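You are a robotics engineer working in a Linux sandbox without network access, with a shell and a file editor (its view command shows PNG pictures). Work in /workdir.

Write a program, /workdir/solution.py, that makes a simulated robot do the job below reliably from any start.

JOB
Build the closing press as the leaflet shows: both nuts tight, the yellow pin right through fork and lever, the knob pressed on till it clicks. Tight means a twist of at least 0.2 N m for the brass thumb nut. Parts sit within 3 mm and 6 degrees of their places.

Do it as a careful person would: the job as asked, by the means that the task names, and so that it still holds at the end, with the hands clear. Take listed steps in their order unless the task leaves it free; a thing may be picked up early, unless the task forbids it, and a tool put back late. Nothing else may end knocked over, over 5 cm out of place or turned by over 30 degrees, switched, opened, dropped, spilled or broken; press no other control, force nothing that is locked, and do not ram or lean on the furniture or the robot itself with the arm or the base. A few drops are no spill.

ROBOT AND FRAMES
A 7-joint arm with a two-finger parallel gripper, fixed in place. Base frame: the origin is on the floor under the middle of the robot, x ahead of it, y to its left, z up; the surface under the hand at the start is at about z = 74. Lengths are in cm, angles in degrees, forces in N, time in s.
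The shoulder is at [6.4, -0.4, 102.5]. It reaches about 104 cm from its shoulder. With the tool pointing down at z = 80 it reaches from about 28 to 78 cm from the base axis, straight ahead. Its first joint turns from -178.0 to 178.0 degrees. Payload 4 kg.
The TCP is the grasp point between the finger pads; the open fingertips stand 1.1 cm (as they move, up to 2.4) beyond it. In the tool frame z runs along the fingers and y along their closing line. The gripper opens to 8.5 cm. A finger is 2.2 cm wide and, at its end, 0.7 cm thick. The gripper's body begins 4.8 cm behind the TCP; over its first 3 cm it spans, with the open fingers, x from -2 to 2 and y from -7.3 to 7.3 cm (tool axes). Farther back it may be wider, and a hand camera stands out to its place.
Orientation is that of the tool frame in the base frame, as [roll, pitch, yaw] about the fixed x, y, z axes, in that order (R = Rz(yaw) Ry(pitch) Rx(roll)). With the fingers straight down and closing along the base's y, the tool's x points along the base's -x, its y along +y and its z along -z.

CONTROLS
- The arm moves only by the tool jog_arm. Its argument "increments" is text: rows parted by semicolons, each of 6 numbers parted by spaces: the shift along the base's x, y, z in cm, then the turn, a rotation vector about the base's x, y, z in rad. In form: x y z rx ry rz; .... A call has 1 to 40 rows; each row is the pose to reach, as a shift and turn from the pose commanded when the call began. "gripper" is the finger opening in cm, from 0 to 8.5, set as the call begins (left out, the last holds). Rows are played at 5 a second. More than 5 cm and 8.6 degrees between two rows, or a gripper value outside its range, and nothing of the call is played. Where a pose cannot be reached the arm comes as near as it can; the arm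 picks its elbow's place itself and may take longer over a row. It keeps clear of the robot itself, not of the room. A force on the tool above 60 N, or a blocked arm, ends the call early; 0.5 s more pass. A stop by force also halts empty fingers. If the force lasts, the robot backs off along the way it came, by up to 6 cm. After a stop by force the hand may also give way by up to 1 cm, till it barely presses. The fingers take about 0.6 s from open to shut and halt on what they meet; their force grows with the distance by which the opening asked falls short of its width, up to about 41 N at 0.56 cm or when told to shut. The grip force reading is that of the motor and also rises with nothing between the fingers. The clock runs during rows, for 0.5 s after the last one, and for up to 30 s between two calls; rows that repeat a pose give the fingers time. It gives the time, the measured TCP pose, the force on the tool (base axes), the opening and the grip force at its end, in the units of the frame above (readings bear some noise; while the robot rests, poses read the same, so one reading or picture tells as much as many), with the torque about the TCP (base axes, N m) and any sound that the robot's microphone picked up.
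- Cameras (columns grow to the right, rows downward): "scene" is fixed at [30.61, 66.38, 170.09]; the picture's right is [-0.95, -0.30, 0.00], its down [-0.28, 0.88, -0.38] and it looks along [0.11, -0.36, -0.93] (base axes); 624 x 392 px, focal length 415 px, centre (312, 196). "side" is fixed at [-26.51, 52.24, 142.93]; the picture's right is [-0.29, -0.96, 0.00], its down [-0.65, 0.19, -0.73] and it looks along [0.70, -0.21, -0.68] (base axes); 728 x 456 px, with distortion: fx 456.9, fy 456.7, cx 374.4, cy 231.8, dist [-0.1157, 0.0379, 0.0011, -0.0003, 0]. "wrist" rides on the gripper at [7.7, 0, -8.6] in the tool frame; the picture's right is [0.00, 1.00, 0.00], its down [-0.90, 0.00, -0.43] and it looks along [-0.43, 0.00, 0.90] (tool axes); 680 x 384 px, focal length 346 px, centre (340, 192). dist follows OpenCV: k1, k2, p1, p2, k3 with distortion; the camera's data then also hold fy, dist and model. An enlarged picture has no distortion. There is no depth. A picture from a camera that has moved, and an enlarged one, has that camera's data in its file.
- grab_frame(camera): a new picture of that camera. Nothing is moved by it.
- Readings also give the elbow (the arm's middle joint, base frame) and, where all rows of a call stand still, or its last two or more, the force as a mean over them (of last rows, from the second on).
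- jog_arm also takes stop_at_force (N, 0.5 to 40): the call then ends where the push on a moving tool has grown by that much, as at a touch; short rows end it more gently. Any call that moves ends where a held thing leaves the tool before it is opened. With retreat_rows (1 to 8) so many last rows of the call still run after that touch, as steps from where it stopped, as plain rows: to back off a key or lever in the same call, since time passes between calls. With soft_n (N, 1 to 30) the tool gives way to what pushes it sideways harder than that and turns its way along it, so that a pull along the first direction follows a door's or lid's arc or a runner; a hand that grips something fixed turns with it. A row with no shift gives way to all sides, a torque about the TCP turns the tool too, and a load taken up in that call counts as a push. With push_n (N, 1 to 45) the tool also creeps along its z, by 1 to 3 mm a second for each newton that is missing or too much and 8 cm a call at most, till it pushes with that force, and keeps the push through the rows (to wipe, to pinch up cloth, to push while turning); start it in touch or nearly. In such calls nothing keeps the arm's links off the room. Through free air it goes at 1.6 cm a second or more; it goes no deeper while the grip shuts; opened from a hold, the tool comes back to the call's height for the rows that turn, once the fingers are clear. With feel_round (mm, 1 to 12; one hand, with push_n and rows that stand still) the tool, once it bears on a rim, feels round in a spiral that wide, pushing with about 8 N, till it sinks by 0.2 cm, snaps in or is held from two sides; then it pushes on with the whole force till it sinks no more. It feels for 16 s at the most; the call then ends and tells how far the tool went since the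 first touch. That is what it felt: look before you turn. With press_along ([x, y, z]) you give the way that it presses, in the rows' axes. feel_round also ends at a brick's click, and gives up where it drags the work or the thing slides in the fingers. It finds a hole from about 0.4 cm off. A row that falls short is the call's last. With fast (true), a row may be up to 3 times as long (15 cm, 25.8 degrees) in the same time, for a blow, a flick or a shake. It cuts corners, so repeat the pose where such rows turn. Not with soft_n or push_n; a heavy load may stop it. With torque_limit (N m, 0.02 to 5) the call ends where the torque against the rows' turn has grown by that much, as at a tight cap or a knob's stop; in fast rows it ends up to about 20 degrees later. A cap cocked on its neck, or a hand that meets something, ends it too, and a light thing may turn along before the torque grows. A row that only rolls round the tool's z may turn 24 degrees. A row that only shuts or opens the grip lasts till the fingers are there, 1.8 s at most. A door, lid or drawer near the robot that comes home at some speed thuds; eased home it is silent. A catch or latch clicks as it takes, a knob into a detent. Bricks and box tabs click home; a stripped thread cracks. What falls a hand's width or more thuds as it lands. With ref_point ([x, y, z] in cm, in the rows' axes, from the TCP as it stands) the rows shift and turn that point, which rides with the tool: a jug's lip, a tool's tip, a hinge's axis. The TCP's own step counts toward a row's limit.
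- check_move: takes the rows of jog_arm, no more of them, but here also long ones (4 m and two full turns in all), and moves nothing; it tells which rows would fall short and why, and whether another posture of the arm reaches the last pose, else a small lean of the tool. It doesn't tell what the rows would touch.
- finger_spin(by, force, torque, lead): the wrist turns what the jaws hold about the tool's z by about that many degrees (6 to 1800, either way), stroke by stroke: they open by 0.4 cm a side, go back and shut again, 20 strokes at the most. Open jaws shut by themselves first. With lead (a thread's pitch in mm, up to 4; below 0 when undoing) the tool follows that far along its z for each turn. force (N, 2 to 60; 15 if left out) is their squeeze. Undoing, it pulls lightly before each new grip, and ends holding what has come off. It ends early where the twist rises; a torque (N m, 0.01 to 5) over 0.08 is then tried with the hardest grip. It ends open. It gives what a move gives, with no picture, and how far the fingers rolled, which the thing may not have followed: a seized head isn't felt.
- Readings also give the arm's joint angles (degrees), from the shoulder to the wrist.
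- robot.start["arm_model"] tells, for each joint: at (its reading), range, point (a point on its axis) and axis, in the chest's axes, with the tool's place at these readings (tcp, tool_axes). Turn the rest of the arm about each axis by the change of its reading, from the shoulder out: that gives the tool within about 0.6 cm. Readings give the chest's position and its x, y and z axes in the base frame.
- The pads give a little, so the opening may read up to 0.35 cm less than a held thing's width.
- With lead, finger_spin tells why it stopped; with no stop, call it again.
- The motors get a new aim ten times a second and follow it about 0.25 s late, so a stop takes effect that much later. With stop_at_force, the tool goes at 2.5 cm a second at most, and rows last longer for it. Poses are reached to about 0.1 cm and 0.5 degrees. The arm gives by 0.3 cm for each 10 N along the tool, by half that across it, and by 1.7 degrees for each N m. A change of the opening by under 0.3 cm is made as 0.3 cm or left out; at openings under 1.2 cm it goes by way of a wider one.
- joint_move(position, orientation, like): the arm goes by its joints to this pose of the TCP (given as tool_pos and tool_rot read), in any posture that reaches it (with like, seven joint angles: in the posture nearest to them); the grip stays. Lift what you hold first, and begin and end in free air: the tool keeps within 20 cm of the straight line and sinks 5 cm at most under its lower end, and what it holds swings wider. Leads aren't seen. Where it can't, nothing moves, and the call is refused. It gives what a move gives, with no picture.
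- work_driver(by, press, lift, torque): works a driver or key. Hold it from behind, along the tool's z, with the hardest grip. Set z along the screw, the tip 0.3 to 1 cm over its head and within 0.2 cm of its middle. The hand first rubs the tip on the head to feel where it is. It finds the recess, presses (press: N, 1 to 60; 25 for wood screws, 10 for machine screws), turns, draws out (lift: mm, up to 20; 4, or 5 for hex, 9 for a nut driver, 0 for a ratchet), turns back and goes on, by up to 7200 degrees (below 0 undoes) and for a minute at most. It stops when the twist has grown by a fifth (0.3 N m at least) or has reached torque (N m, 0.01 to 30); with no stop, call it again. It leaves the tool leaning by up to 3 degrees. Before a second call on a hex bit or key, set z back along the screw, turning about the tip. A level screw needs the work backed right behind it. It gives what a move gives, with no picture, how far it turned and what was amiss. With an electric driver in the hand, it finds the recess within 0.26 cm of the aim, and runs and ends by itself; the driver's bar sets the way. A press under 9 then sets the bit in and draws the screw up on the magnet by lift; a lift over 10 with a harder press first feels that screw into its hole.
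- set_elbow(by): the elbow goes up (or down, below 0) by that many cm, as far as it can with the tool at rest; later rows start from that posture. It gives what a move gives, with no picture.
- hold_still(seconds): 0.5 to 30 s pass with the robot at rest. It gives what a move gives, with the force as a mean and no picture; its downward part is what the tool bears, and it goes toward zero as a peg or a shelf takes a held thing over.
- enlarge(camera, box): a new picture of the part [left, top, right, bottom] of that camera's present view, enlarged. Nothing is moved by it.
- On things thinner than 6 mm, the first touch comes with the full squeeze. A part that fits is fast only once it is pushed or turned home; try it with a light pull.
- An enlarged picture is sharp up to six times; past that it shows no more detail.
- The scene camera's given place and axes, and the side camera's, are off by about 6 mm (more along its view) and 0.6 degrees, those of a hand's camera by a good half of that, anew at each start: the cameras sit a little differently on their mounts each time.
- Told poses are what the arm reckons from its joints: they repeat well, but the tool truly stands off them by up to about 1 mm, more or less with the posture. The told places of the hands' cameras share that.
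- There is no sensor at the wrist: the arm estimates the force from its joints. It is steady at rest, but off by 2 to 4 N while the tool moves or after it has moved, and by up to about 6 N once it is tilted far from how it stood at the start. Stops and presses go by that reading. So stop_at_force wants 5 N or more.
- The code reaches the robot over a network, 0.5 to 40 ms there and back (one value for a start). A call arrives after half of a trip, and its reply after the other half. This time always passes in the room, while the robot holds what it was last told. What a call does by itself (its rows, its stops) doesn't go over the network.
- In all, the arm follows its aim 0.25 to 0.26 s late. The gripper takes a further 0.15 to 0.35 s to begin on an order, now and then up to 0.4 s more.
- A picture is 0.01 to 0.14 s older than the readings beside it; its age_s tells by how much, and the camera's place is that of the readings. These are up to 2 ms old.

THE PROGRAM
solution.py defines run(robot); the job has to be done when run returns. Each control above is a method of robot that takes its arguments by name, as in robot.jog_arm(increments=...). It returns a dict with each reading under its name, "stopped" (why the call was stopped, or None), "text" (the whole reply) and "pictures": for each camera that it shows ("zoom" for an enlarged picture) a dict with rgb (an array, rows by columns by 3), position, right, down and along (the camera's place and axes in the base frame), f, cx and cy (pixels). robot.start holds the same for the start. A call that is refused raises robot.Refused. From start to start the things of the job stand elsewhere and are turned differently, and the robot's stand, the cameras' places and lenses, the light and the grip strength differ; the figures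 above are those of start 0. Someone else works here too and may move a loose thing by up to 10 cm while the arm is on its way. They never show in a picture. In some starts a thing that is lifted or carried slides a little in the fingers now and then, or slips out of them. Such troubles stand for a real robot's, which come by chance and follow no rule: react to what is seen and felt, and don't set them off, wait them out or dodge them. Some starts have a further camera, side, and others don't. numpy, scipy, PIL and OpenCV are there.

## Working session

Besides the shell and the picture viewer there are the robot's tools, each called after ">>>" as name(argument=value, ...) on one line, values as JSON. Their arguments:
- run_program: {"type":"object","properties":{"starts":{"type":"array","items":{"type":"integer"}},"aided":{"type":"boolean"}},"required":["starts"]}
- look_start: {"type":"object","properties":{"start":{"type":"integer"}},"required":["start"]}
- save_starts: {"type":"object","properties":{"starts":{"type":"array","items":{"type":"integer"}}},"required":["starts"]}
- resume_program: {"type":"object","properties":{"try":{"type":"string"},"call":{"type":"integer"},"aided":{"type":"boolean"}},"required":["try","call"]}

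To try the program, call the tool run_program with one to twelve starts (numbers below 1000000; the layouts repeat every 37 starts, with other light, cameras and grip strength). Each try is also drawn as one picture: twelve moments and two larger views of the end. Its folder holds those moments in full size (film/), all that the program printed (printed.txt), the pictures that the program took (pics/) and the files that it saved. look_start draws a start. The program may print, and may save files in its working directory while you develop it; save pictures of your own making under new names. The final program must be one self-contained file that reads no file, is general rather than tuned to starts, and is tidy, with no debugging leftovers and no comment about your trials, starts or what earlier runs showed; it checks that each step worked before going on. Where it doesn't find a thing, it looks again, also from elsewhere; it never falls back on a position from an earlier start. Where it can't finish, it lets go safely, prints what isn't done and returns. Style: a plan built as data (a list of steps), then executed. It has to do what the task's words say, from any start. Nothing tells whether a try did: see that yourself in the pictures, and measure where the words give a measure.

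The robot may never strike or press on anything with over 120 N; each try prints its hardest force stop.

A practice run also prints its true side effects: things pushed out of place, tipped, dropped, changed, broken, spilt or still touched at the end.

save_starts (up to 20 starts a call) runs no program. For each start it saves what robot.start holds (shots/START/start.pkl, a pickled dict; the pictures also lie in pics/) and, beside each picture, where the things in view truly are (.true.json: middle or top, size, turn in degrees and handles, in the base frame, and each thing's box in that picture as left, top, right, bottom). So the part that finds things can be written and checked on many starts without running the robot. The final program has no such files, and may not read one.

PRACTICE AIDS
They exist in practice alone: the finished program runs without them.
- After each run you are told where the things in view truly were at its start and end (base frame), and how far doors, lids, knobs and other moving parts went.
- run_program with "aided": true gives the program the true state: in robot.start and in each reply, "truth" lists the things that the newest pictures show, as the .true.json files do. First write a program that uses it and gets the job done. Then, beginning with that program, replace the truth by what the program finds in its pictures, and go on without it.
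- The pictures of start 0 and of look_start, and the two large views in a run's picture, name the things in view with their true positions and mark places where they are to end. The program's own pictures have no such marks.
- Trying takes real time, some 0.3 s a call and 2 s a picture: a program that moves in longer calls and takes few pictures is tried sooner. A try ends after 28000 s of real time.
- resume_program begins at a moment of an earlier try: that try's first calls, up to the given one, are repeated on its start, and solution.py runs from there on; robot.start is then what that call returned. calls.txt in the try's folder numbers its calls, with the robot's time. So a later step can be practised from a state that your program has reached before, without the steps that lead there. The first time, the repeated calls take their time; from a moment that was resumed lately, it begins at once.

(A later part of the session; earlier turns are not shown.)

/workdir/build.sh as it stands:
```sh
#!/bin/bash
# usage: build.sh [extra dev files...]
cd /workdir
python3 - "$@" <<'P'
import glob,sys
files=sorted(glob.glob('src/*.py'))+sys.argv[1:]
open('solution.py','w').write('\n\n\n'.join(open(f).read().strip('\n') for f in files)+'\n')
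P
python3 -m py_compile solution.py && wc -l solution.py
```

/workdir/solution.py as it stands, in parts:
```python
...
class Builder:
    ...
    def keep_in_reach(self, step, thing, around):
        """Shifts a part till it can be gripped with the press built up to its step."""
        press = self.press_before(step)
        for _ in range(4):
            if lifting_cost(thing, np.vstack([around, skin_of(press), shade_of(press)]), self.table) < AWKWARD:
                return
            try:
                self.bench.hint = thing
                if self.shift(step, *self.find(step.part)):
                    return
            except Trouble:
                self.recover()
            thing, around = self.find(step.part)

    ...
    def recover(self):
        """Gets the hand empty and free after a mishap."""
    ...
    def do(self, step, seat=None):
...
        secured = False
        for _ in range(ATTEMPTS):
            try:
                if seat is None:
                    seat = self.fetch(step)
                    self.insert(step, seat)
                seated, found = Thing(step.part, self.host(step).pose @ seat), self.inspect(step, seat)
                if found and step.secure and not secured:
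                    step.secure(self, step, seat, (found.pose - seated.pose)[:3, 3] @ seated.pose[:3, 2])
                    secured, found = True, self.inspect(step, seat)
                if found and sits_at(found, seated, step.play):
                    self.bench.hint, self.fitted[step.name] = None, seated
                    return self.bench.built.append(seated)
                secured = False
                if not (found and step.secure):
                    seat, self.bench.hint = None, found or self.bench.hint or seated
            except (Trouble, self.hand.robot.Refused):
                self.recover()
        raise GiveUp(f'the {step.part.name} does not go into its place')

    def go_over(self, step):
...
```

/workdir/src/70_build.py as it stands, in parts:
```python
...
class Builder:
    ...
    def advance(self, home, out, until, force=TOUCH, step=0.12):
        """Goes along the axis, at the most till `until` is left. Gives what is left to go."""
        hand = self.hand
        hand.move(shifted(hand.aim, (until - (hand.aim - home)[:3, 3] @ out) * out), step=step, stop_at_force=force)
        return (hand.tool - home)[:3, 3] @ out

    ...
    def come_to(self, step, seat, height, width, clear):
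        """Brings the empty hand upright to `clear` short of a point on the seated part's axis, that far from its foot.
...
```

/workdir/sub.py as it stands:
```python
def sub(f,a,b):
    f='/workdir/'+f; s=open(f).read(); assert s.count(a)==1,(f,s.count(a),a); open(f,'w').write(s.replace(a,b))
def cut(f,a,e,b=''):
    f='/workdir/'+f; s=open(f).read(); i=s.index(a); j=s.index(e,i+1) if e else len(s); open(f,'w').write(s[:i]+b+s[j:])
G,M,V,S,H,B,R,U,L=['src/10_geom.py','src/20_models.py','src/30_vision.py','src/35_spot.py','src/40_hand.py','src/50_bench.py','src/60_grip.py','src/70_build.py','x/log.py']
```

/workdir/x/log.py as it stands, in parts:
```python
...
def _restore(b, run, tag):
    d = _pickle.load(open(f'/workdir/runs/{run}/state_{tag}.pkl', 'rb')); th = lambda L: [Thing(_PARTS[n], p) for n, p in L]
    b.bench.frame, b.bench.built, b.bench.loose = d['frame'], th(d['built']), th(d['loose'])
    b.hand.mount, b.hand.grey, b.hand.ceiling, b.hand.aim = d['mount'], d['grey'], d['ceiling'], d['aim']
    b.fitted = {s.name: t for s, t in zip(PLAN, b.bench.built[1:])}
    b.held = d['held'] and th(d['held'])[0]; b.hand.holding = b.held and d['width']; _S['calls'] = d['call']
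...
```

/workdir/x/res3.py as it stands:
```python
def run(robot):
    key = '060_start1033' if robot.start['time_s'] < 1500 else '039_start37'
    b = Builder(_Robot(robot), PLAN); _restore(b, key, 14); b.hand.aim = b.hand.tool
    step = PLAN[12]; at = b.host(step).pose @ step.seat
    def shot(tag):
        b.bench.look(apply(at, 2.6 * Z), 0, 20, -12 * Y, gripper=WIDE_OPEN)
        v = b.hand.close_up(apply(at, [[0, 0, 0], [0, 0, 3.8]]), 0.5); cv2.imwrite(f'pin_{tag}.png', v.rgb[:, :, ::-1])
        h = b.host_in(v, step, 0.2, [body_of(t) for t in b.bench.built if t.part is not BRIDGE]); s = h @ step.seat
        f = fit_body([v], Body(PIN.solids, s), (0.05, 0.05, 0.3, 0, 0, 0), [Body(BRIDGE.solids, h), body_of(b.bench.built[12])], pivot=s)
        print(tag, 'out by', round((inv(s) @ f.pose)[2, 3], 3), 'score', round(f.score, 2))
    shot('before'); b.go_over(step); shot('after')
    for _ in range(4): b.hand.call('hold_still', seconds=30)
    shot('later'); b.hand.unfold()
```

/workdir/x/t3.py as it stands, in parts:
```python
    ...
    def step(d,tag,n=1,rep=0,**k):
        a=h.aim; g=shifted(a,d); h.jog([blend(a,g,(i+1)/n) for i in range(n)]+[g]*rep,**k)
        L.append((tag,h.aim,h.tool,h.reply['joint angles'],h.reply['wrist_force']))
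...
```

```bash
cd /workdir && python3 - <<'P'
import cv2,numpy as np
rows=[]
for d in ('061_start1033','062_start37'):
    ims=[]
    for t in ('before','after','later'):
        im=cv2.imread(f'runs/{d}/pin_{t}.png'); cv2.putText(im,d+' '+t,(8,24),0,0.8,(0,255,255),2); ims.append(im)
    rows.append(np.hstack(ims))
cv2.imwrite('v/a.png',np.vstack(rows))
P
cut -c1-190 runs/061_start1033/log.txt
```

```text
 fit0 host_in bridge score 0.97 n192 d[-0.   -0.    0.05] r[ 0.   0.  -0.2] truth-fit [ 0.05 -0.03 -0.06] tilt 0 yaw -90.0
 fit1 shot pin score 0.84 n239 d[ 0.   -0.    0.21] r[-0.  0. -0.] truth-fit [ 0.01 -0.01 -0.06] tilt 12 yaw -90.0
AGAIN pin through fork and lever call 582
 fit2 host_in bridge score 0.91 n316 d[-0.02 -0.07  0.02] r[ 0.   0.  -0.1] truth-fit [ 0.12 -0.05 -0.03] tilt 0 yaw -90.0
 fit3 host_in bridge score 0.90 n361 d[ 0.03 -0.03  0.02] r[ 0.   0.  -0.1] truth-fit [ 0.08  0.01 -0.03] tilt 0 yaw -90.0
 fit4 inspect pin score 0.93 n139 d[ 0.04 -0.01  0.18] r[ 0.1  1.9 -0. ] truth-fit [ 0.01 -0.05  0.03] tilt 12 yaw -90.0
 fit5 host_in bridge score 0.94 n214 d[-0.01  0.01  0.05] r[ 0.   0.  -0.2] truth-fit [ 0.05 -0.03 -0.07] tilt 0 yaw -90.0
  #590 t1426  come_to<push_home<do  p[55.01, -4.85, 89.07] F[1.1, 0.4, 0.1] w0.0 q3=-6 q7=93  
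  #591 t1429  advance<push_home {'stop_at_force': 15} p[55.04, -3.15, 89.09] F[-0.3, -14.1, 1.6] w0.0 q3=-5 q7=89  
left -0.02
  #592 t1431  advance<push_home {'stop_at_force': 24} p[55.0, -3.73, 88.99] F[1.4, 1.0, -0.2] w0.0 q3=-6 q7=91  
left 0.56
 fit6 host_in bridge score 0.88 n350 d[-0.06 -0.06  0.  ] r[ 0.   0.  -0.2] truth-fit [ 0.11 -0.09 -0.01] tilt 0 yaw -90.0
 fit7 host_in bridge score 0.93 n344 d[ 0.02 -0.02  0.02] r[ 0.   0.  -0.1] truth-fit [ 0.07 -0.   -0.03] tilt 0 yaw -90.0
 fit8 inspect pin score 0.94 n111 d[ 0.02 -0.01  0.07] r[-0.   2.2 -0. ] truth-fit [0.01 0.04 0.01] tilt 12 yaw -91.0
verdict True [-0.01 -0.07 -0.02] 2.2
AGAIN done 596
 fit9 host_in bridge score 0.95 n190 d[-0.   -0.03  0.01] r[ 0.   0.  -0.2] truth-fit [ 0.08 -0.03 -0.02] tilt 0 yaw -90.0
 fit10 shot pin score 0.86 n234 d[-0.   -0.01  0.09] r[ 0.  0. -0.] truth-fit [ 0.05  0.07 -0.02] tilt 12 yaw -91.0
  #601 t1472 hold_still <module><_run_code<_run_module_as_main {'seconds': 30} p[50.05, -0.79, 97.4] F[0.0, 0.0, -0.2] w8.51 q3=35 q7=13  
  #602 t1502 hold_still <module><_run_code<_run_module_as_main {'seconds': 30} p[50.05, -0.79, 97.39] F[0.2, 0.1, -0.3] w8.51 q3=35 q7=13  
  #603 t1533 hold_still <module><_run_code<_run_module_as_main {'seconds': 30} p[50.05, -0.79, 97.4] F[0.2, 0.4, -0.4] w8.51 q3=35 q7=13  
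  #604 t1563 hold_still <module><_run_code<_run_module_as_main {'seconds': 30} p[50.05, -0.79, 97.4] F[0.2, 0.4, -0.7] w8.51 q3=35 q7=13  
 fit11 host_in bridge score 0.96 n190 d[ 0.01 -0.04  0.03] r[ 0.   0.  -0.2] truth-fit [ 0.09 -0.02 -0.04] tilt 0 yaw -90.0
 fit12 shot pin score 0.82 n234 d[ 0.   -0.02  0.09] r[-0.  0.  0.] truth-fit [ 0.06  0.07 -0.04] tilt 12 yaw -91.0
```

View /workdir/v/a.png

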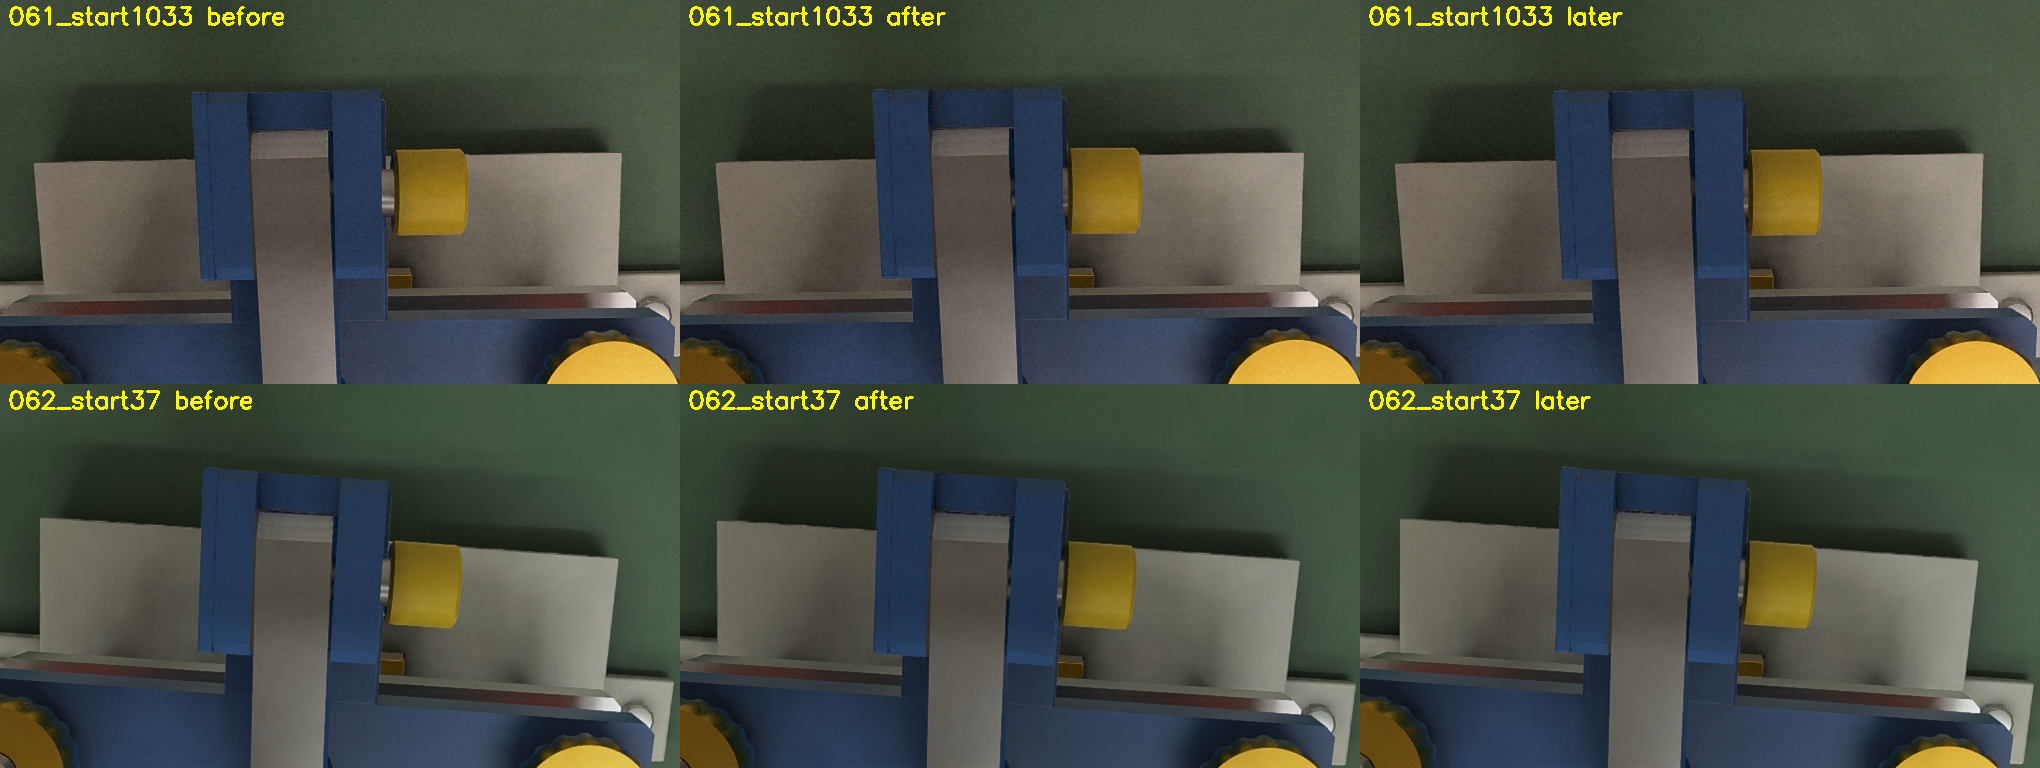

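```bash
cd /workdir && python3 - <<'P'
s=open('x/res3.py').read()
s=s.replace("_restore(b, key, 14)","_restore(b, key, 13)").replace("'060_start1033' if robot.start['time_s'] < 1500 else ","")
s=s[:s.index("    shot('before')")]+"""    shot('before')
    for force in (25, 38):
        home, out = b.come_to(step, step.seat, 4.9, 0, 1.5)
        left = b.advance(home, out, -1.5, force, 0.1); print(force, 'left', left, b.hand.reply['wrist_force'], b.hand.reply['stopped'], b.hand.sounds)
        b.advance(home, out, 0.8, 40, 0.3); shot('after' if force == 25 else 'later')
"""
open('x/res4.py','w').write(s)
P
./build.sh x/log.py x/res4.py
```

```text
2051 solution.py
```

>>> resume_program(try="039_start37", call=645, aided=true)

```text
start 37: the program ran to its end; ended at 1630 s after 25 calls; force stops 0; side effects: none; picture: runs/063_start37/film.png
truly, at the start (base frame, cm): brass die middle [33.8, 35.0, 75.1], turned 61.0 degrees; ram bar middle [28.3, 57.6, 74.7], turned -45.0 degrees; black punch middle [47.1, 48.0, 75.9], turned 39.0 degrees; blue bridge middle [61.9, 23.3, 76.5], turned 46.0 degrees; push rod middle [44.5, 20.4, 75.9], turned 92.0 degrees; steel lever middle [10.0, 35.3, 75.4], turned -135.0 degrees; yellow pivot pin middle [44.8, 29.5, 74.6], turned 29.0 degrees; return spring middle [45.9, 42.5, 76.2], turned -8.0 degrees; red spacer middle [18.9, 41.8, 75.0], turned -44.0 degrees; return spring middle [52.6, 42.4, 76.2], turned 40.0 degrees; red spacer middle [10.0, 42.8, 75.0], turned 32.0 degrees; black ball knob middle [29.6, 27.4, 75.3], turned -114.0 degrees; brass thumb nut middle [15.8, 51.8, 74.7], turned 32.0 degrees; brass thumb nut middle [28.6, 39.2, 74.7], turned 34.0 degrees; pin rack middle [54.1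, 29.4, 75.1], turned -45.0 degrees
truly, at the end (base frame, cm): brass die middle [39.2, 40.0, 75.9], turned 135.0 degrees; ram bar middle [39.2, 40.0, 80.8], turned -45.0 degrees; black punch middle [39.3, 40.0, 80.6], turned 37.0 degrees; blue bridge middle [40.5, 41.3, 86.1], turned -45.0 degrees; push rod middle [39.2, 40.1, 84.4], turned 75.0 degrees; steel lever middle [38.4, 39.1, 87.7], turned -44.0 degrees; yellow pivot pin middle [42.6, 42.3, 87.3], turned -44.0 degrees; return spring middle [43.1, 36.0, 77.8], turned -56.0 degrees; red spacer middle [43.1, 36.0, 82.5], turned -64.0 degrees; return spring middle [35.4, 43.9, 77.8], turned 55.0 degrees; red spacer middle [35.3, 43.8, 82.5], turned -13.0 degrees; black ball knob middle [29.6, 27.4, 75.3], turned -114.0 degrees; brass thumb nut middle [43.1, 36.1, 85.7], turned -32.0 degrees; brass thumb nut middle [35.3, 43.9, 85.7], turned -25.0 degrees; pin rack middle [54.1, 29.4, 75.1], turned -45.0 degrees; leaflet middle [61.9, 58.5, 87.3], turned -35.0 degrees
before out by -0.004 score 0.89
25 left -0.05841913697106334 [13.4, -10.5, 2.5] None 
after out by 0.022 score 0.91
38 left -0.024903761174088667 [12.5, -12.9, -0.5] None 
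later out by 0.012 score 0.88
```

```bash
cd /workdir && python3 - <<'P'
from sub import *
sub(U, """            except Trouble:
                self.recover()
            thing, around""", """            except Trouble as trouble:
                print(f'{step.name}: {trouble}')
                self.recover()
            thing, around""")
sub(U, """                    seat, self.bench.hint = None, found or self.bench.hint or seated
            except (Trouble, self.hand.robot.Refused):
                self.recover()
""", """                    seat, self.bench.hint = None, found or self.bench.hint or seated
                print(f'{step.name}: the {step.part.name} does not sit right')
            except (Trouble, self.hand.robot.Refused) as trouble:
                print(f'{step.name}: {trouble}')
                self.recover()
""")
P
awk 'length>120' src/*; ./build.sh; cp -r src /tmp/src_064; cp solution.py /tmp/solution_064.py; diff /tmp/solution_060.py solution.py
```

```text
1929 solution.py
1485c1485,1486
<     held: the part in the fingers, with its pose in the tool frame; touched: the parts that the fingers have been at.
---
>     fitted: the part that each finished step has put in its place; touched: the parts that the fingers have been at.
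>     held: the part in the fingers, with its pose in the tool frame.
1493c1494,1495
<         self.plan, self.shifted_for, self.touched = plan, set(), set()
---
>         self.plan, self.fitted = plan, {}
>         self.shifted_for, self.touched = set(), set()
1503c1505
<         return self.plan[max(len(self.bench.built) - 1, 0):]
---
>         return [step for step in self.plan if step.name not in self.fitted]
1540c1542,1543
<             except Trouble:
---
>             except Trouble as trouble:
>                 print(f'{step.name}: {trouble}')
1855,1857c1858,1860
<     def do(self, step):
<         """Carries a step through, going back as far as a mishap makes it needful."""
<         seat, secured = None, False
---
>     def do(self, step, seat=None):
>         """Carries a step through, going back as far as a mishap makes it needful. With a seat, the part is in it."""
>         secured = False
1868c1871
<                     self.bench.hint = None
---
>                     self.bench.hint, self.fitted[step.name] = None, seated
1873c1876,1878
<             except (Trouble, self.hand.robot.Refused):
---
>                 print(f'{step.name}: the {step.part.name} does not sit right')
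>             except (Trouble, self.hand.robot.Refused) as trouble:
>                 print(f'{step.name}: {trouble}')
1876a1882,1887
>     def go_over(self, step):
>         """Secures and checks the part of a finished step once more."""
>         seated = self.fitted.pop(step.name)
>         self.bench.built = [thing for thing in self.bench.built if thing is not seated]
>         self.do(step, inv(self.host(step).pose) @ seated.pose)
> 
1880,1881c1891,1893
< # camera: the side, in the host's frame, from which the seat shows best; play: degrees that the host can turn.
< Step = namedtuple('Step', 'name part host seat entry drop secure camera play', defaults=(0, None, None, 0))
---
> # camera: the side, in the host's frame, from which the seat shows best; play: degrees that the host can turn;
> # again: whether it is secured once more at the end, because later steps can work it loose.
> Step = namedtuple('Step', 'name part host seat entry drop secure camera play again', defaults=(0, None, None, 0, False))
1897c1909
<          secure=Builder.push_home, camera=X),
---
>          secure=Builder.push_home, camera=X, again=True),
1908a1921,1923
>         for step in PLAN:
>             if step.again:
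>                 builder.go_over(step)
```

>>> run_program(starts=[1037,1038,1039,1040,1041,1042,1043,1044,1045,1046,1047,1048])

```text
start 1037: the program ran to its end; ended at 1432 s after 582 calls; force stops 0; side effects: none; picture: runs/064_start1037/film.png
truly, at the start (base frame, cm): brass die middle [30.7, 35.8, 75.1], turned 55.0 degrees; ram bar middle [24.1, 53.6, 74.7], turned -45.0 degrees; black punch middle [53.3, 35.7, 75.9], turned 57.0 degrees; blue bridge middle [45.4, 24.0, 76.5], turned 77.0 degrees; push rod middle [36.9, 32.4, 75.9], turned 79.0 degrees; steel lever middle [21.1, 46.1, 75.4], turned -134.0 degrees; yellow pivot pin middle [62.4, 46.4, 74.6], turned -36.0 degrees; return spring middle [53.1, 54.0, 76.2], turned -159.0 degrees; red spacer middle [25.4, 32.8, 75.0], turned 117.0 degrees; return spring middle [16.9, 44.1, 76.2], turned -25.0 degrees; red spacer middle [32.2, 66.8, 75.0], turned -147.0 degrees; black ball knob middle [33.4, 28.6, 75.3], turned -160.0 degrees; brass thumb nut middle [24.2, 62.1, 74.7], turned 136.0 degrees; brass thumb nut middle [32.6, 43.7, 74.7], turned -172.0 degrees
truly, at the end (base frame, cm): brass die middle [46.3, 47.1, 75.9], turned -45.0 degrees; ram bar middle [46.3, 47.1, 80.8], turned -45.0 degrees; black punch middle [46.3, 47.1, 80.6], turned 40.0 degrees; blue bridge middle [47.5, 48.3, 86.1], turned -45.0 degrees; push rod middle [46.3, 47.1, 84.4], turned 78.0 degrees; steel lever middle [45.3, 46.3, 87.7], turned -47.0 degrees; yellow pivot pin middle [49.6, 49.4, 87.4], turned -45.0 degrees; return spring middle [42.4, 51.0, 77.8], turned -144.0 degrees; red spacer middle [42.4, 51.0, 82.5], turned 102.0 degrees; return spring middle [50.2, 43.2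, 77.8], turned -67.0 degrees; red spacer middle [50.1, 43.1, 82.5], turned 153.0 degrees; black ball knob middle [41.3, 42.4, 89.0], turned -160.0 degrees; brass thumb nut middle [50.2, 43.2, 85.7], turned 3.0 degrees; brass thumb nut middle [42.4, 50.9, 85.7], turned 114.0 degrees; pin rack middle [61.2, 36.4, 75.1], turned -45.0 degrees
die into the pocket: the die is no longer where it was

start 1038: the program ran to its end; ended at 1510 s after 611 calls; force stops 0; side effects: none; picture: runs/064_start1038/film.png
truly, at the start (base frame, cm): brass die middle [59.0, -4.0, 75.1], turned 138.0 degrees; ram bar middle [40.0, 21.0, 74.7], turned -90.0 degrees; black punch middle [46.8, -6.0, 75.9], turned 114.0 degrees; blue bridge middle [33.3, -13.9, 76.5], turned 102.0 degrees; push rod middle [62.8, -13.1, 75.9], turned 115.0 degrees; steel lever middle [29.5, 26.1, 75.4], turned -14.0 degrees; yellow pivot pin middle [43.5, -15.1, 74.6], turned 120.0 degrees; return spring middle [57.8, 18.5, 76.2], turned -24.0 degrees; red spacer middle [64.1, 10.6, 75.0], turned 114.0 degrees; return spring middle [40.1, 0.2, 76.2], turned -37.0 degrees; red spacer middle [39.5, 8.9, 75.0], turned 97.0 degrees; black ball knob middle [33.6, 10.2, 75.3], turned 125.0 degrees; brass thumb nut middle [45.0, 27.8, 74.7], turned 6.0 degrees; brass thumb nut middle [45.0, 14.5, 74.7], turned -26.0 degrees; pin rack middle [54.0, -12.5, 75.1], turned -90.0 degrees; leaflet middle [79.5, 7.0, 87.3], turned -96.0 degrees
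truly, at the end (base frame, cm): brass die middle [51.0, 5.5, 75.9], turned -91.0 degrees; ram bar middle [51.0, 5.5, 80.8], turned -90.0 degrees; black punch middle [51.0, 5.5, 80.6], turned 100.0 degrees; blue bridge middle [52.7, 5.5, 86.1], turned -90.0 degrees; push rod middle [51.0, 5.6, 84.4], turned 130.0 degrees; steel lever middle [49.7, 5.6, 87.7], turned -90.0 degrees; yellow pivot pin middle [55.0, 4.8, 87.4], turned -90.0 degrees; return spring middle [51.0, 10.9, 77.8], turned -9.0 degrees; red spacer middle [51.0, 0.0, 82.5], turned 84.0 degrees; return spring middle [51.0, 0.0, 77.8], turned -67.0 degrees; red spacer middle [51.0, 11.0, 82.5], turned 80.0 degrees; black ball knob middle [44.1, 5.6, 88.9], turned 108.0 degrees; brass thumb nut middle [51.0, 11.0, 85.7], turned -61.0 degrees; brass thumb nut middle [51.0, 0.0, 85.7], turned -65.0 degrees; pin rack middle [54.0, -12.5, 75.1], turned -90.0 degrees; leaflet middle [79.5, 7.0, 87.3], turned -96.0 degrees
lever into the fork: the part slipped out of the fingers
lever into the fork: the lever does not sit right

start 1039: the program ran to its end; ended at 1449 s after 589 calls; force stops 0; side effects: none; picture: runs/064_start1039/film.png
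truly, at the start (base frame, cm): brass die middle [60.9, 21.5, 75.1], turned -21.0 degrees; ram bar middle [38.5, 28.1, 74.7], turned -98.0 degrees; black punch middle [52.2, -9.1, 75.9], turned 127.0 degrees; blue bridge middle [37.5, 0.6, 76.5], turned -54.0 degrees; push rod middle [55.8, 26.3, 75.9], turned -74.0 degrees; steel lever middle [28.8, 45.6, 75.4], turned 168.0 degrees; yellow pivot pin middle [62.0, 5.3, 74.6], turned 11.0 degrees; return spring middle [40.8, 16.4, 76.2], turned -21.0 degrees; red spacer middle [62.1, 11.0, 75.0], turned -92.0 degrees; return spring middle [35.8, 14.9, 76.2], turned -173.0 degrees; red spacer middle [55.6, 5.7, 75.0], turned -102.0 degrees; black ball knob middle [27.9, 20.4, 75.3], turned -63.0 degrees; brass thumb nut middle [45.9, 36.1, 74.7], turned 126.0 degrees; brass thumb nut middle [53.7, 35.7, 74.7], turned -59.0 degrees; pin rack middle [54.0, -2.5, 75.1], turned -90.0 degrees; leaflet middle [77.1, 21.0, 87.3], turned -94.0 degrees
truly, at the end (base frame, cm): brass die middle [51.0, 15.5, 75.9], turned 90.0 degrees; ram bar middle [51.0, 15.5, 80.8], turned -90.0 degrees; black punch middle [51.0, 15.5, 80.6], turned 144.0 degrees; blue bridge middle [52.7, 15.5, 86.1], turned -90.0 degrees; push rod middle [51.0, 15.5, 84.4], turned -89.0 degrees; steel lever middle [49.7, 15.5, 87.7], turned -90.0 degrees; yellow pivot pin middle [54.9, 14.8, 87.4], turned -91.0 degrees; return spring middle [51.0, 21.0, 77.8], turned -37.0 degrees; red spacer middle [51.0, 10.0, 82.5], turned -59.0 degrees; return spring middle [51.0, 10.0, 77.8], turned 174.0 degrees; red spacer middle [50.9, 21.0, 82.5], turned 2.0 degrees; black ball knob middle [44.1, 15.5, 89.0], turned -107.0 degrees; brass thumb nut middle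 [51.0, 21.0, 85.7], turned 73.0 degrees; brass thumb nut middle [51.0, 10.0, 85.7], turned -111.0 degrees; pin rack middle [54.0, -2.5, 75.1], turned -90.0 degrees; leaflet middle [77.1, 21.0, 87.3], turned -94.0 degrees
right spacer: the spacer is no longer where it was

start 1040: the program ran to its end; ended at 1449 s after 596 calls; force stops 0; side effects: none; picture: runs/064_start1040/film.png
truly, at the start (base frame, cm): brass die middle [28.0, 33.2, 75.1], turned -52.0 degrees; ram bar middle [9.2, 55.8, 74.7], turned -51.0 degrees; black punch middle [42.1, 39.0, 75.9], turned -119.0 degrees; blue bridge middle [35.2, 20.5, 76.5], turned 180.0 degrees; push rod middle [43.8, 42.5, 75.9], turned 91.0 degrees; steel lever middle [17.3, 32.8, 75.4], turned 10.0 degrees; yellow pivot pin middle [54.8, 42.7, 74.6], turned 6.0 degrees; return spring middle [23.0, 58.3, 76.2], turned 23.0 degrees; red spacer middle [22.0, 64.8, 75.0], turned 108.0 degrees; return spring middle [16.7, 57.5, 76.2], turned 83.0 degrees; red spacer middle [42.2, 52.7, 75.0], turned -122.0 degrees; black ball knob middle [22.2, 40.2, 75.3], turned 159.0 degrees; brass thumb nut middle [15.1, 46.7, 74.7], turned -87.0 degrees; brass thumb nut middle [33.3, 56.2, 74.7], turned 113.0 degrees; pin rack middle [47.0, 36.4, 75.1], turned -45.0 degrees
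truly, at the end (base frame, cm): brass die middle [32.1, 47.0, 75.9], turned -45.0 degrees; ram bar middle [32.1, 47.1, 80.8], turned -45.0 degrees; black punch middle [32.1, 47.1, 80.6], turned -103.0 degrees; blue bridge middle [33.4, 48.2, 86.1], turned -45.0 degrees; push rod middle [32.2, 47.0, 84.4], turned 106.0 degrees; steel lever middle [31.3, 46.1, 87.7], turned -44.0 degrees; yellow pivot pin middle [35.5, 49.3, 87.4], turned -45.0 degrees; return spring middle [28.3, 51.0, 77.8], turned 1.0 degrees; red spacer middle [36.0, 43.1, 82.5], turned 79.0 degrees; return spring middle [36.0, 43.1, 77.8], turned 79.0 degrees; red spacer middle [28.2, 50.9, 82.5], turned -107.0 degrees; black ball knob middle [27.4, 42.1, 89.0], turned -155.0 degrees; brass thumb nut middle [36.0, 43.1, 85.7], turned -141.0 degrees; brass thumb nut middle [28.3, 50.9, 85.7], turned 86.0 degrees; pin rack middle [46.7, 36.1, 75.1], turned -45.0 degrees; leaflet middle [50.8, 67.6, 87.3], turned -46.0 degrees
punch into the ram bar: the part slipped out of the fingers
punch into the ram bar: the punch does not sit right

start 1041: the program ran to its end; ended at 1755 s after 739 calls; force stops 0; side effects: none; picture: runs/064_start1041/film.png
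truly, at the start (base frame, cm): brass die middle [75.3, -20.0, 75.1], turned -61.0 degrees; ram bar middle [62.6, -14.8, 74.7], turned -143.0 degrees; black punch middle [51.7, -24.4, 75.9], turned -145.0 degrees; blue bridge middle [35.3, -33.3, 76.5], turned 97.0 degrees; push rod middle [65.6, -41.8, 75.9], turned -14.0 degrees; steel lever middle [50.7, -16.0, 75.4], turned 107.0 degrees; yellow pivot pin middle [46.8, -59.9, 74.6], turned -174.0 degrees; return spring middle [65.8, -3.0, 76.2], turned -103.0 degrees; red spacer middle [51.5, -45.0, 75.0], turned -176.0 degrees; return spring middle [67.3, -33.1, 76.2], turned -146.0 degrees; red spacer middle [70.7, -38.3, 75.0], turned -102.0 degrees; black ball knob middle [54.4, -28.7, 75.3], turned -24.0 degrees; brass thumb nut middle [69.0, -27.0, 74.7], turned 156.0 degrees; brass thumb nut middle [59.4, -42.8, 74.7], turned -102.0 degrees
truly, at the end (base frame, cm): brass die middle [57.6, -35.7, 75.9], turned -135.0 degrees; ram bar middle [57.6, -35.7, 80.8], turned -135.0 degrees; black punch middle [57.6, -35.7, 80.6], turned -162.0 degrees; blue bridge middle [58.9, -37.0, 86.1], turned -135.0 degrees; push rod middle [57.7, -35.7, 84.4], turned 43.0 degrees; steel lever middle [56.7, -34.9, 87.7], turned -134.0 degrees; yellow pivot pin middle [59.9, -39.1, 87.4], turned -135.0 degrees; return spring middle [61.5, -31.9, 77.8], turned -140.0 degrees; red spacer middle [61.6, -31.8, 82.5], turned 77.0 degrees; return spring middle [53.7, -39.6, 77.8], turned -154.0 degrees; red spacer middle [53.7, -39.6, 82.5], turned -117.0 degrees; black ball knob middle [52.7, -31.0, 88.9], turned 5.0 degrees; brass thumb nut middle [61.5, -31.8, 85.7], turned 101.0 degrees; brass thumb nut middle [53.7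, -39.6, 85.7], turned -117.0 degrees; pin rack middle [47.0, -50.5, 75.1], turned -135.0 degrees
push rod into the bridge: the part slipped out of the fingers
right spacer: the part slipped out of the fingers
right spacer: the spacer does not sit right

start 1042: the program ran to its end; ended at 1522 s after 623 calls; force stops 0; side effects: none; picture: runs/064_start1042/film.png
truly, at the start (base frame, cm): brass die middle [49.9, 36.4, 75.1], turned 65.0 degrees; ram bar middle [21.2, 49.1, 74.7], turned -73.0 degrees; black punch middle [68.0, 33.0, 75.9], turned 17.0 degrees; blue bridge middle [47.1, 26.7, 76.5], turned 136.0 degrees; push rod middle [38.7, 39.2, 75.9], turned -120.0 degrees; steel lever middle [33.5, 41.6, 75.4], turned 138.0 degrees; yellow pivot pin middle [62.9, 41.0, 74.6], turned 77.0 degrees; return spring middle [50.8, 54.5, 76.2], turned -141.0 degrees; red spacer middle [36.7, 65.1, 75.0], turned -59.0 degrees; return spring middle [51.4, 49.7, 76.2], turned -29.0 degrees; red spacer middle [28.8, 64.8, 75.0], turned 108.0 degrees; black ball knob middle [37.0, 24.6, 75.3], turned -41.0 degrees; brass thumb nut middle [25.4, 58.7, 74.7], turned 35.0 degrees; brass thumb nut middle [36.4, 51.9, 74.7], turned -34.0 degrees
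truly, at the end (base frame, cm): brass die middle [46.3, 47.0, 75.9], turned 136.0 degrees; ram bar middle [46.3, 47.1, 80.8], turned -45.0 degrees; black punch middle [46.4, 47.0, 80.6], turned 33.0 degrees; blue bridge middle [47.5, 48.3, 86.1], turned -45.0 degrees; push rod middle [46.2, 47.1, 84.4], turned -120.0 degrees; steel lever middle [45.3, 46.2, 87.7], turned -45.0 degrees; yellow pivot pin middle [49.6, 49.4, 87.4], turned -45.0 degrees; return spring middle [50.1, 43.1, 77.8], turned -146.0 degrees; red spacer middle [50.2, 43.1, 82.5], turned -75.0 degrees; return spring middle [42.4, 50.9, 77.8], turned -11.0 degrees; red spacer middle [42.4, 50.9, 82.5], turned -177.0 degrees; black ball knob middle [41.4, 42.2, 89.0], turned -39.0 degrees; brass thumb nut middle [42.4, 50.9, 85.7], turned -35.0 degrees; brass thumb nut middle [50.2, 43.2, 85.7], turned 109.0 degrees; pin rack middle [65.7, 34.7, 75.1], turned -38.0 degrees

start 1043: the program ran to its end; ended at 1384 s after 579 calls; force stops 0; side effects: none; picture: runs/064_start1043/film.png
truly, at the start (base frame, cm): brass die middle [40.7, 34.3, 75.1], turned -128.0 degrees; ram bar middle [23.6, 38.2, 74.7], turned 138.0 degrees; black punch middle [46.0, 61.9, 75.9], turned 89.0 degrees; blue bridge middle [53.2, 25.0, 76.5], turned -42.0 degrees; push rod middle [60.5, 44.3, 75.9], turned 8.0 degrees; steel lever middle [22.1, 48.9, 75.4], turned -132.0 degrees; yellow pivot pin middle [65.7, 33.7, 74.6], turned 174.0 degrees; return spring middle [32.4, 39.6, 76.2], turned 95.0 degrees; red spacer middle [30.3, 46.9, 75.0], turned -11.0 degrees; return spring middle [42.6, 65.9, 76.2], turned -6.0 degrees; red spacer middle [34.0, 32.9, 75.0], turned -131.0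 degrees; black ball knob middle [28.3, 58.3, 75.3], turned -63.0 degrees; brass thumb nut middle [34.3, 61.9, 74.7], turned 163.0 degrees; brass thumb nut middle [38.5, 41.3, 74.7], turned -37.0 degrees; red catch cup middle [13.1, 62.6, 76.4], turned -45.0 degrees; white thumb nut middle [3.9, 64.7, 74.7], turned -45.0 degrees
truly, at the end (base frame, cm): brass die middle [46.3, 47.1, 75.9], turned -45.0 degrees; ram bar middle [46.3, 47.0, 80.8], turned 135.0 degrees; black punch middle [46.3, 47.1, 80.6], turned 122.0 degrees; blue bridge middle [47.5, 48.3, 86.1], turned -45.0 degrees; push rod middle [46.3, 47.1, 84.4], turned 7.0 degrees; steel lever middle [45.4, 46.2, 87.7], turned -45.0 degrees; yellow pivot pin middle [49.6, 49.4, 87.4], turned -45.0 degrees; return spring middle [42.4, 50.9, 77.8], turned 85.0 degrees; red spacer middle [42.4, 50.9, 82.5], turned -27.0 degrees; return spring middle [50.2, 43.2, 77.8], turned -23.0 degrees; red spacer middle [50.1, 43.1, 82.5], turned -132.0 degrees; black ball knob middle [41.5, 42.2, 89.0], turned -95.0 degrees; brass thumb nut middle [42.4, 50.9, 85.7], turned 109.0 degrees; brass thumb nut middle [50.2, 43.2, 85.7], turned -169.0 degrees; pin rack middle [61.2, 36.4, 75.1], turned -45.0 degrees; leaflet middle [67.9, 62.2, 87.3], turned -52.0 degrees
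die into the pocket: the die is no longer where it was

start 1044: the program ran to its end; ended at 1528 s after 628 calls; force stops 0; side effects: none; picture: runs/064_start1044/film.png
truly, at the start (base frame, cm): brass die middle [33.3, 75.5, 75.1], turned -21.0 degrees; ram bar middle [23.3, 58.7, 74.7], turned 52.0 degrees; black punch middle [51.2, 28.8, 75.9], turned -176.0 degrees; blue bridge middle [37.3, 28.7, 76.5], turned -50.0 degrees; push rod middle [60.3, 39.2, 75.9], turned 135.0 degrees; steel lever middle [17.9, 46.5, 75.4], turned -130.0 degrees; yellow pivot pin middle [49.1, 57.4, 74.6], turned -16.0 degrees; return spring middle [32.6, 42.8, 76.2], turned -83.0 degrees; red spacer middle [30.4, 67.6, 75.0], turned -168.0 degrees; return spring middle [45.8, 61.1, 76.2], turned 113.0 degrees; red spacer middle [40.2, 63.0, 75.0], turned -53.0 degrees; black ball knob middle [43.2, 38.3, 75.3], turned -70.0 degrees; brass thumb nut middle [9.7, 60.2, 74.7], turned 20.0 degrees; brass thumb nut middle [22.0, 67.4, 74.7], turned 12.0 degrees; pin rack middle [54.1, 43.5, 75.1], turned -45.0 degrees
truly, at the end (base frame, cm): brass die middle [39.2, 54.1, 75.9], turned -46.0 degrees; ram bar middle [39.2, 54.1, 80.8], turned 135.0 degrees; black punch middle [39.2, 54.1, 80.6], turned 67.0 degrees; blue bridge middle [40.5, 55.4, 86.1], turned -45.0 degrees; push rod middle [39.2, 54.2, 84.4], turned 149.0 degrees; steel lever middle [38.3, 53.3, 87.7], turned -45.0 degrees; yellow pivot pin middle [42.5, 56.5, 87.4], turned -45.0 degrees; return spring middle [35.4, 58.0, 77.8], turned -84.0 degrees; red spacer middle [43.1, 50.2, 82.5], turned 161.0 degrees; return spring middle [43.1, 50.2, 77.8], turned 121.0 degrees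; red spacer middle [35.3, 58.0, 82.5], turned -68.0 degrees; black ball knob middle [34.4, 49.3, 89.0], turned -69.0 degrees; brass thumb nut middle [43.1, 50.2, 85.7], turned -47.0 degrees; brass thumb nut middle [35.3, 58.0, 85.7], turned -37.0 degrees; pin rack middle [54.1, 43.5, 75.1], turned -45.0 degrees
punch into the ram bar: the punch is no longer where it was

start 1045: the program ran to its end; ended at 1569 s after 591 calls; force stops 0; side effects: none; picture: runs/064_start1045/film.png
truly, at the start (base frame, cm): brass die middle [32.6, 19.8, 75.1], turned 94.0 degrees; ram bar middle [29.6, 56.5, 74.7], turned -39.0 degrees; black punch middle [33.7, 34.8, 75.9], turned -78.0 degrees; blue bridge middle [41.7, 24.1, 76.5], turned 131.0 degrees; push rod middle [46.3, 54.1, 75.9], turned 161.0 degrees; steel lever middle [21.5, 39.7, 75.4], turned 67.0 degrees; yellow pivot pin middle [67.7, 35.4, 74.6], turned 59.0 degrees; return spring middle [21.3, 57.6, 76.2], turned -81.0 degrees; red spacer middle [54.1, 41.3, 75.0], turned -102.0 degrees; return spring middle [43.4, 34.9, 76.2], turned 177.0 degrees; red spacer middle [48.0, 50.2, 75.0], turned -35.0 degrees; black ball knob middle [30.8, 30.9, 75.3], turned -25.0 degrees; brass thumb nut middle [33.2, 44.1, 74.7], turned 64.0 degrees; brass thumb nut middle [29.7, 47.6, 74.7], turned 109.0 degrees
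truly, at the end (base frame, cm): brass die middle [42.8, 43.5, 75.9], turned -44.0 degrees; ram bar middle [42.8, 43.5, 80.8], turned -45.0 degrees; black punch middle [42.8, 43.5, 80.6], turned -125.0 degrees; blue bridge middle [43.9, 44.7, 86.1], turned -45.0 degrees; push rod middle [42.7, 43.5, 84.4], turned 169.0 degrees; steel lever middle [41.8, 42.7, 87.7], turned -45.0 degrees; yellow pivot pin middle [46.0, 45.8, 87.4], turned -45.0 degrees; return spring middle [38.9, 47.4, 77.8], turned -99.0 degrees; red spacer middle [38.9, 47.4, 82.5], turned -101.0 degrees; return spring middle [46.7, 39.6, 77.8], turned -169.0 degrees; red spacer middle [46.7, 39.6, 82.5], turned -101.0 degrees; black ball knob middle [37.8, 38.7, 89.0], turned 10.0 degrees; brass thumb nut middle [46.7, 39.6, 85.7], turned 31.0 degrees; brass thumb nut middle [38.9, 47.4, 85.7], turned 81.0 degrees; pin rack middle [57.6, 32.9, 75.1], turned -45.0 degrees; leaflet middle [55.5, 67.2, 87.3], turned -52.0 degrees
punch into the ram bar: the punch is no longer where it was

start 1046: the program ran to its end; ended at 1376 s after 540 calls; force stops 0; side effects: none; picture: runs/064_start1046/film.png
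truly, at the start (base frame, cm): brass die middle [26.0, 46.3, 75.1], turned -111.0 degrees; ram bar middle [11.5, 46.6, 74.7], turned -9.0 degrees; black punch middle [31.0, 52.5, 75.9], turned 112.0 degrees; blue bridge middle [40.3, 17.8, 76.5], turned -143.0 degrees; push rod middle [37.9, 25.7, 75.9], turned -154.0 degrees; steel lever middle [28.7, 32.8, 75.4], turned 37.0 degrees; yellow pivot pin middle [53.9, 38.5, 74.6], turned -14.0 degrees; return spring middle [29.8, 63.5, 76.2], turned 85.0 degrees; red spacer middle [26.1, 58.2, 75.0], turned -131.0 degrees; return spring middle [34.1, 33.6, 76.2], turned -65.0 degrees; red spacer middle [40.8, 73.7, 75.0], turned 156.0 degrees; black ball knob middle [23.2, 31.2, 75.3], turned -100.0 degrees; brass thumb nut middle [36.0, 53.7, 74.7], turned 48.0 degrees; brass thumb nut middle [50.1, 48.1, 74.7], turned -125.0 degrees; red catch cup middle [9.5, 59.0, 76.4], turned -45.0 degrees; white thumb nut middle [0.3, 61.2, 74.7], turned -45.0 degrees
truly, at the end (base frame, cm): brass die middle [42.8, 43.5, 75.9], turned -45.0 degrees; ram bar middle [42.8, 43.5, 80.8], turned -45.0 degrees; black punch middle [42.7, 43.6, 80.6], turned 102.0 degrees; blue bridge middle [43.9, 44.7, 86.1], turned -45.0 degrees; push rod middle [42.7, 43.5, 84.4], turned -153.0 degrees; steel lever middle [41.8, 42.6, 87.7], turned -45.0 degrees; yellow pivot pin middle [46.0, 45.8, 87.4], turned -45.0 degrees; return spring middle [38.9, 47.4, 77.8], turned 78.0 degrees; red spacer middle [38.8, 47.4, 82.5], turned -161.0 degrees; return spring middle [46.7, 39.6, 77.8], turned -69.0 degrees; red spacer middle [46.6, 39.6, 82.5], turned 135.0 degrees; black ball knob middle [37.9, 38.6, 89.0], turned -114.0 degrees;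 brass thumb nut middle [46.7, 39.6, 85.7], turned 79.0 degrees; brass thumb nut middle [38.9, 47.4, 85.7], turned -132.0 degrees; pin rack middle [57.6, 32.9, 75.1], turned -45.0 degrees; leaflet middle [63.1, 55.9, 87.3], turned -43.0 degrees
right spacer: the spacer is no longer where it was

start 1047: the program ran to its end; ended at 1333 s after 536 calls; force stops 0; side effects: none; picture: runs/064_start1047/film.png
truly, at the start (base frame, cm): brass die middle [58.2, -24.0, 75.1], turned 154.0 degrees; ram bar middle [28.9, 24.4, 74.7], turned 79.0 degrees; black punch middle [57.2, -0.9, 75.9], turned 54.0 degrees; blue bridge middle [33.6, -19.7, 76.5], turned -167.0 degrees; push rod middle [61.8, 5.0, 75.9], turned 174.0 degrees; steel lever middle [31.2, 2.0, 75.4], turned -13.0 degrees; yellow pivot pin middle [50.5, -10.8, 74.6], turned -175.0 degrees; return spring middle [56.2, 10.3, 76.2], turned -36.0 degrees; red spacer middle [59.3, 17.2, 75.0], turned -26.0 degrees; return spring middle [41.8, -9.3, 76.2], turned 96.0 degrees; red spacer middle [44.8, 14.5, 75.0], turned 91.0 degrees; black ball knob middle [29.9, -10.7, 75.3], turned -51.0 degrees; brass thumb nut middle [44.9, 20.4, 74.7], turned 130.0 degrees; brass thumb nut middle [39.1, -3.5, 74.7], turned 23.0 degrees; grey outlet spout middle [49.5, 34.8, 78.3], turned -90.0 degrees; red catch cup middle [38.5, 35.0, 76.4], turned -90.0 degrees
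truly, at the end (base frame, cm): brass die middle [51.0, 0.5, 75.9], turned -90.0 degrees; ram bar middle [51.0, 0.5, 80.8], turned 90.0 degrees; black punch middle [51.1, 0.5, 80.6], turned 55.0 degrees; blue bridge middle [52.8, 0.5, 86.1], turned -90.0 degrees; push rod middle [51.0, 0.5, 84.4], turned 174.0 degrees; steel lever middle [49.8, 0.5, 87.7], turned -90.0 degrees; yellow pivot pin middle [55.0, -0.2, 87.4], turned -90.0 degrees; return spring middle [51.0, 6.1, 77.8], turned -11.0 degrees; red spacer middle [51.0, -5.0, 82.5], turned -41.0 degrees; return spring middle [51.0, -5.0, 77.8], turned 113.0 degrees; red spacer middle [51.0, 6.0, 82.5], turned 74.0 degrees; black ball knob middle [44.2, 0.4, 89.0], turned -21.0 degrees; brass thumb nut middle [51.0, 6.0, 85.7], turned 72.0 degrees; brass thumb nut middle [51.0, -5.0, 85.7], turned 36.0 degrees; pin rack middle [54.0, -17.5, 75.1], turned -90.0 degrees; leaflet middle [76.8, 1.1, 87.3], turned -91.0 degrees

start 1048: the program ran to its end; ended at 1369 s after 546 calls; force stops 0; side effects: none; picture: runs/064_start1048/film.png
truly, at the start (base frame, cm): brass die middle [39.4, 30.2, 75.1], turned -13.0 degrees; ram bar middle [28.4, 45.0, 74.7], turned -49.0 degrees; black punch middle [23.2, 31.3, 75.9], turned -137.0 degrees; blue bridge middle [49.0, 18.5, 76.5], turned 106.0 degrees; push rod middle [56.2, 47.8, 75.9], turned 119.0 degrees; steel lever middle [18.0, 43.5, 75.4], turned -161.0 degrees; yellow pivot pin middle [60.1, 41.2, 74.6], turned 86.0 degrees; return spring middle [28.6, 54.4, 76.2], turned 29.0 degrees; red spacer middle [33.5, 20.3, 75.0], turned 114.0 degrees; return spring middle [34.8, 49.0, 76.2], turned -157.0 degrees; red spacer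 middle [34.1, 62.6, 75.0], turned -157.0 degrees; black ball knob middle [27.2, 35.5, 75.3], turned 51.0 degrees; brass thumb nut middle [21.9, 53.9, 74.7], turned -10.0 degrees; brass thumb nut middle [40.8, 55.9, 74.7], turned -79.0 degrees; pin rack middle [61.2, 29.4, 75.1], turned -45.0 degrees
truly, at the end (base frame, cm): brass die middle [46.3, 39.9, 75.9], turned -45.0 degrees; ram bar middle [46.3, 40.0, 80.8], turned 135.0 degrees; black punch middle [46.3, 40.0, 80.6], turned -149.0 degrees; blue bridge middle [47.6, 41.2, 86.1], turned -45.0 degrees; push rod middle [46.3, 40.0, 84.4], turned 89.0 degrees; steel lever middle [45.5, 39.0, 87.7], turned -44.0 degrees; yellow pivot pin middle [49.7, 42.2, 87.4], turned -45.0 degrees; return spring middle [42.4, 43.8, 77.8], turned 18.0 degrees; red spacer middle [50.2, 36.1, 82.5], turned 129.0 degrees; return spring middle [50.2, 36.0, 77.8], turned -169.0 degrees; red spacer middle [42.4, 43.8, 82.5], turned 126.0 degrees; black ball knob middle [41.6, 35.0, 89.0], turned 39.0 degrees; brass thumb nut middle [42.4, 43.9, 85.7], turned -44.0 degrees; brass thumb nut middle [50.2, 36.1, 85.7], turned 177.0 degrees; pin rack middle [61.2, 29.4, 75.1], turned -45.0 degrees; leaflet middle [65.6, 61.8, 87.3], turned -39.0 degrees
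right thumb nut: the thumb nut is no longer where it was
```

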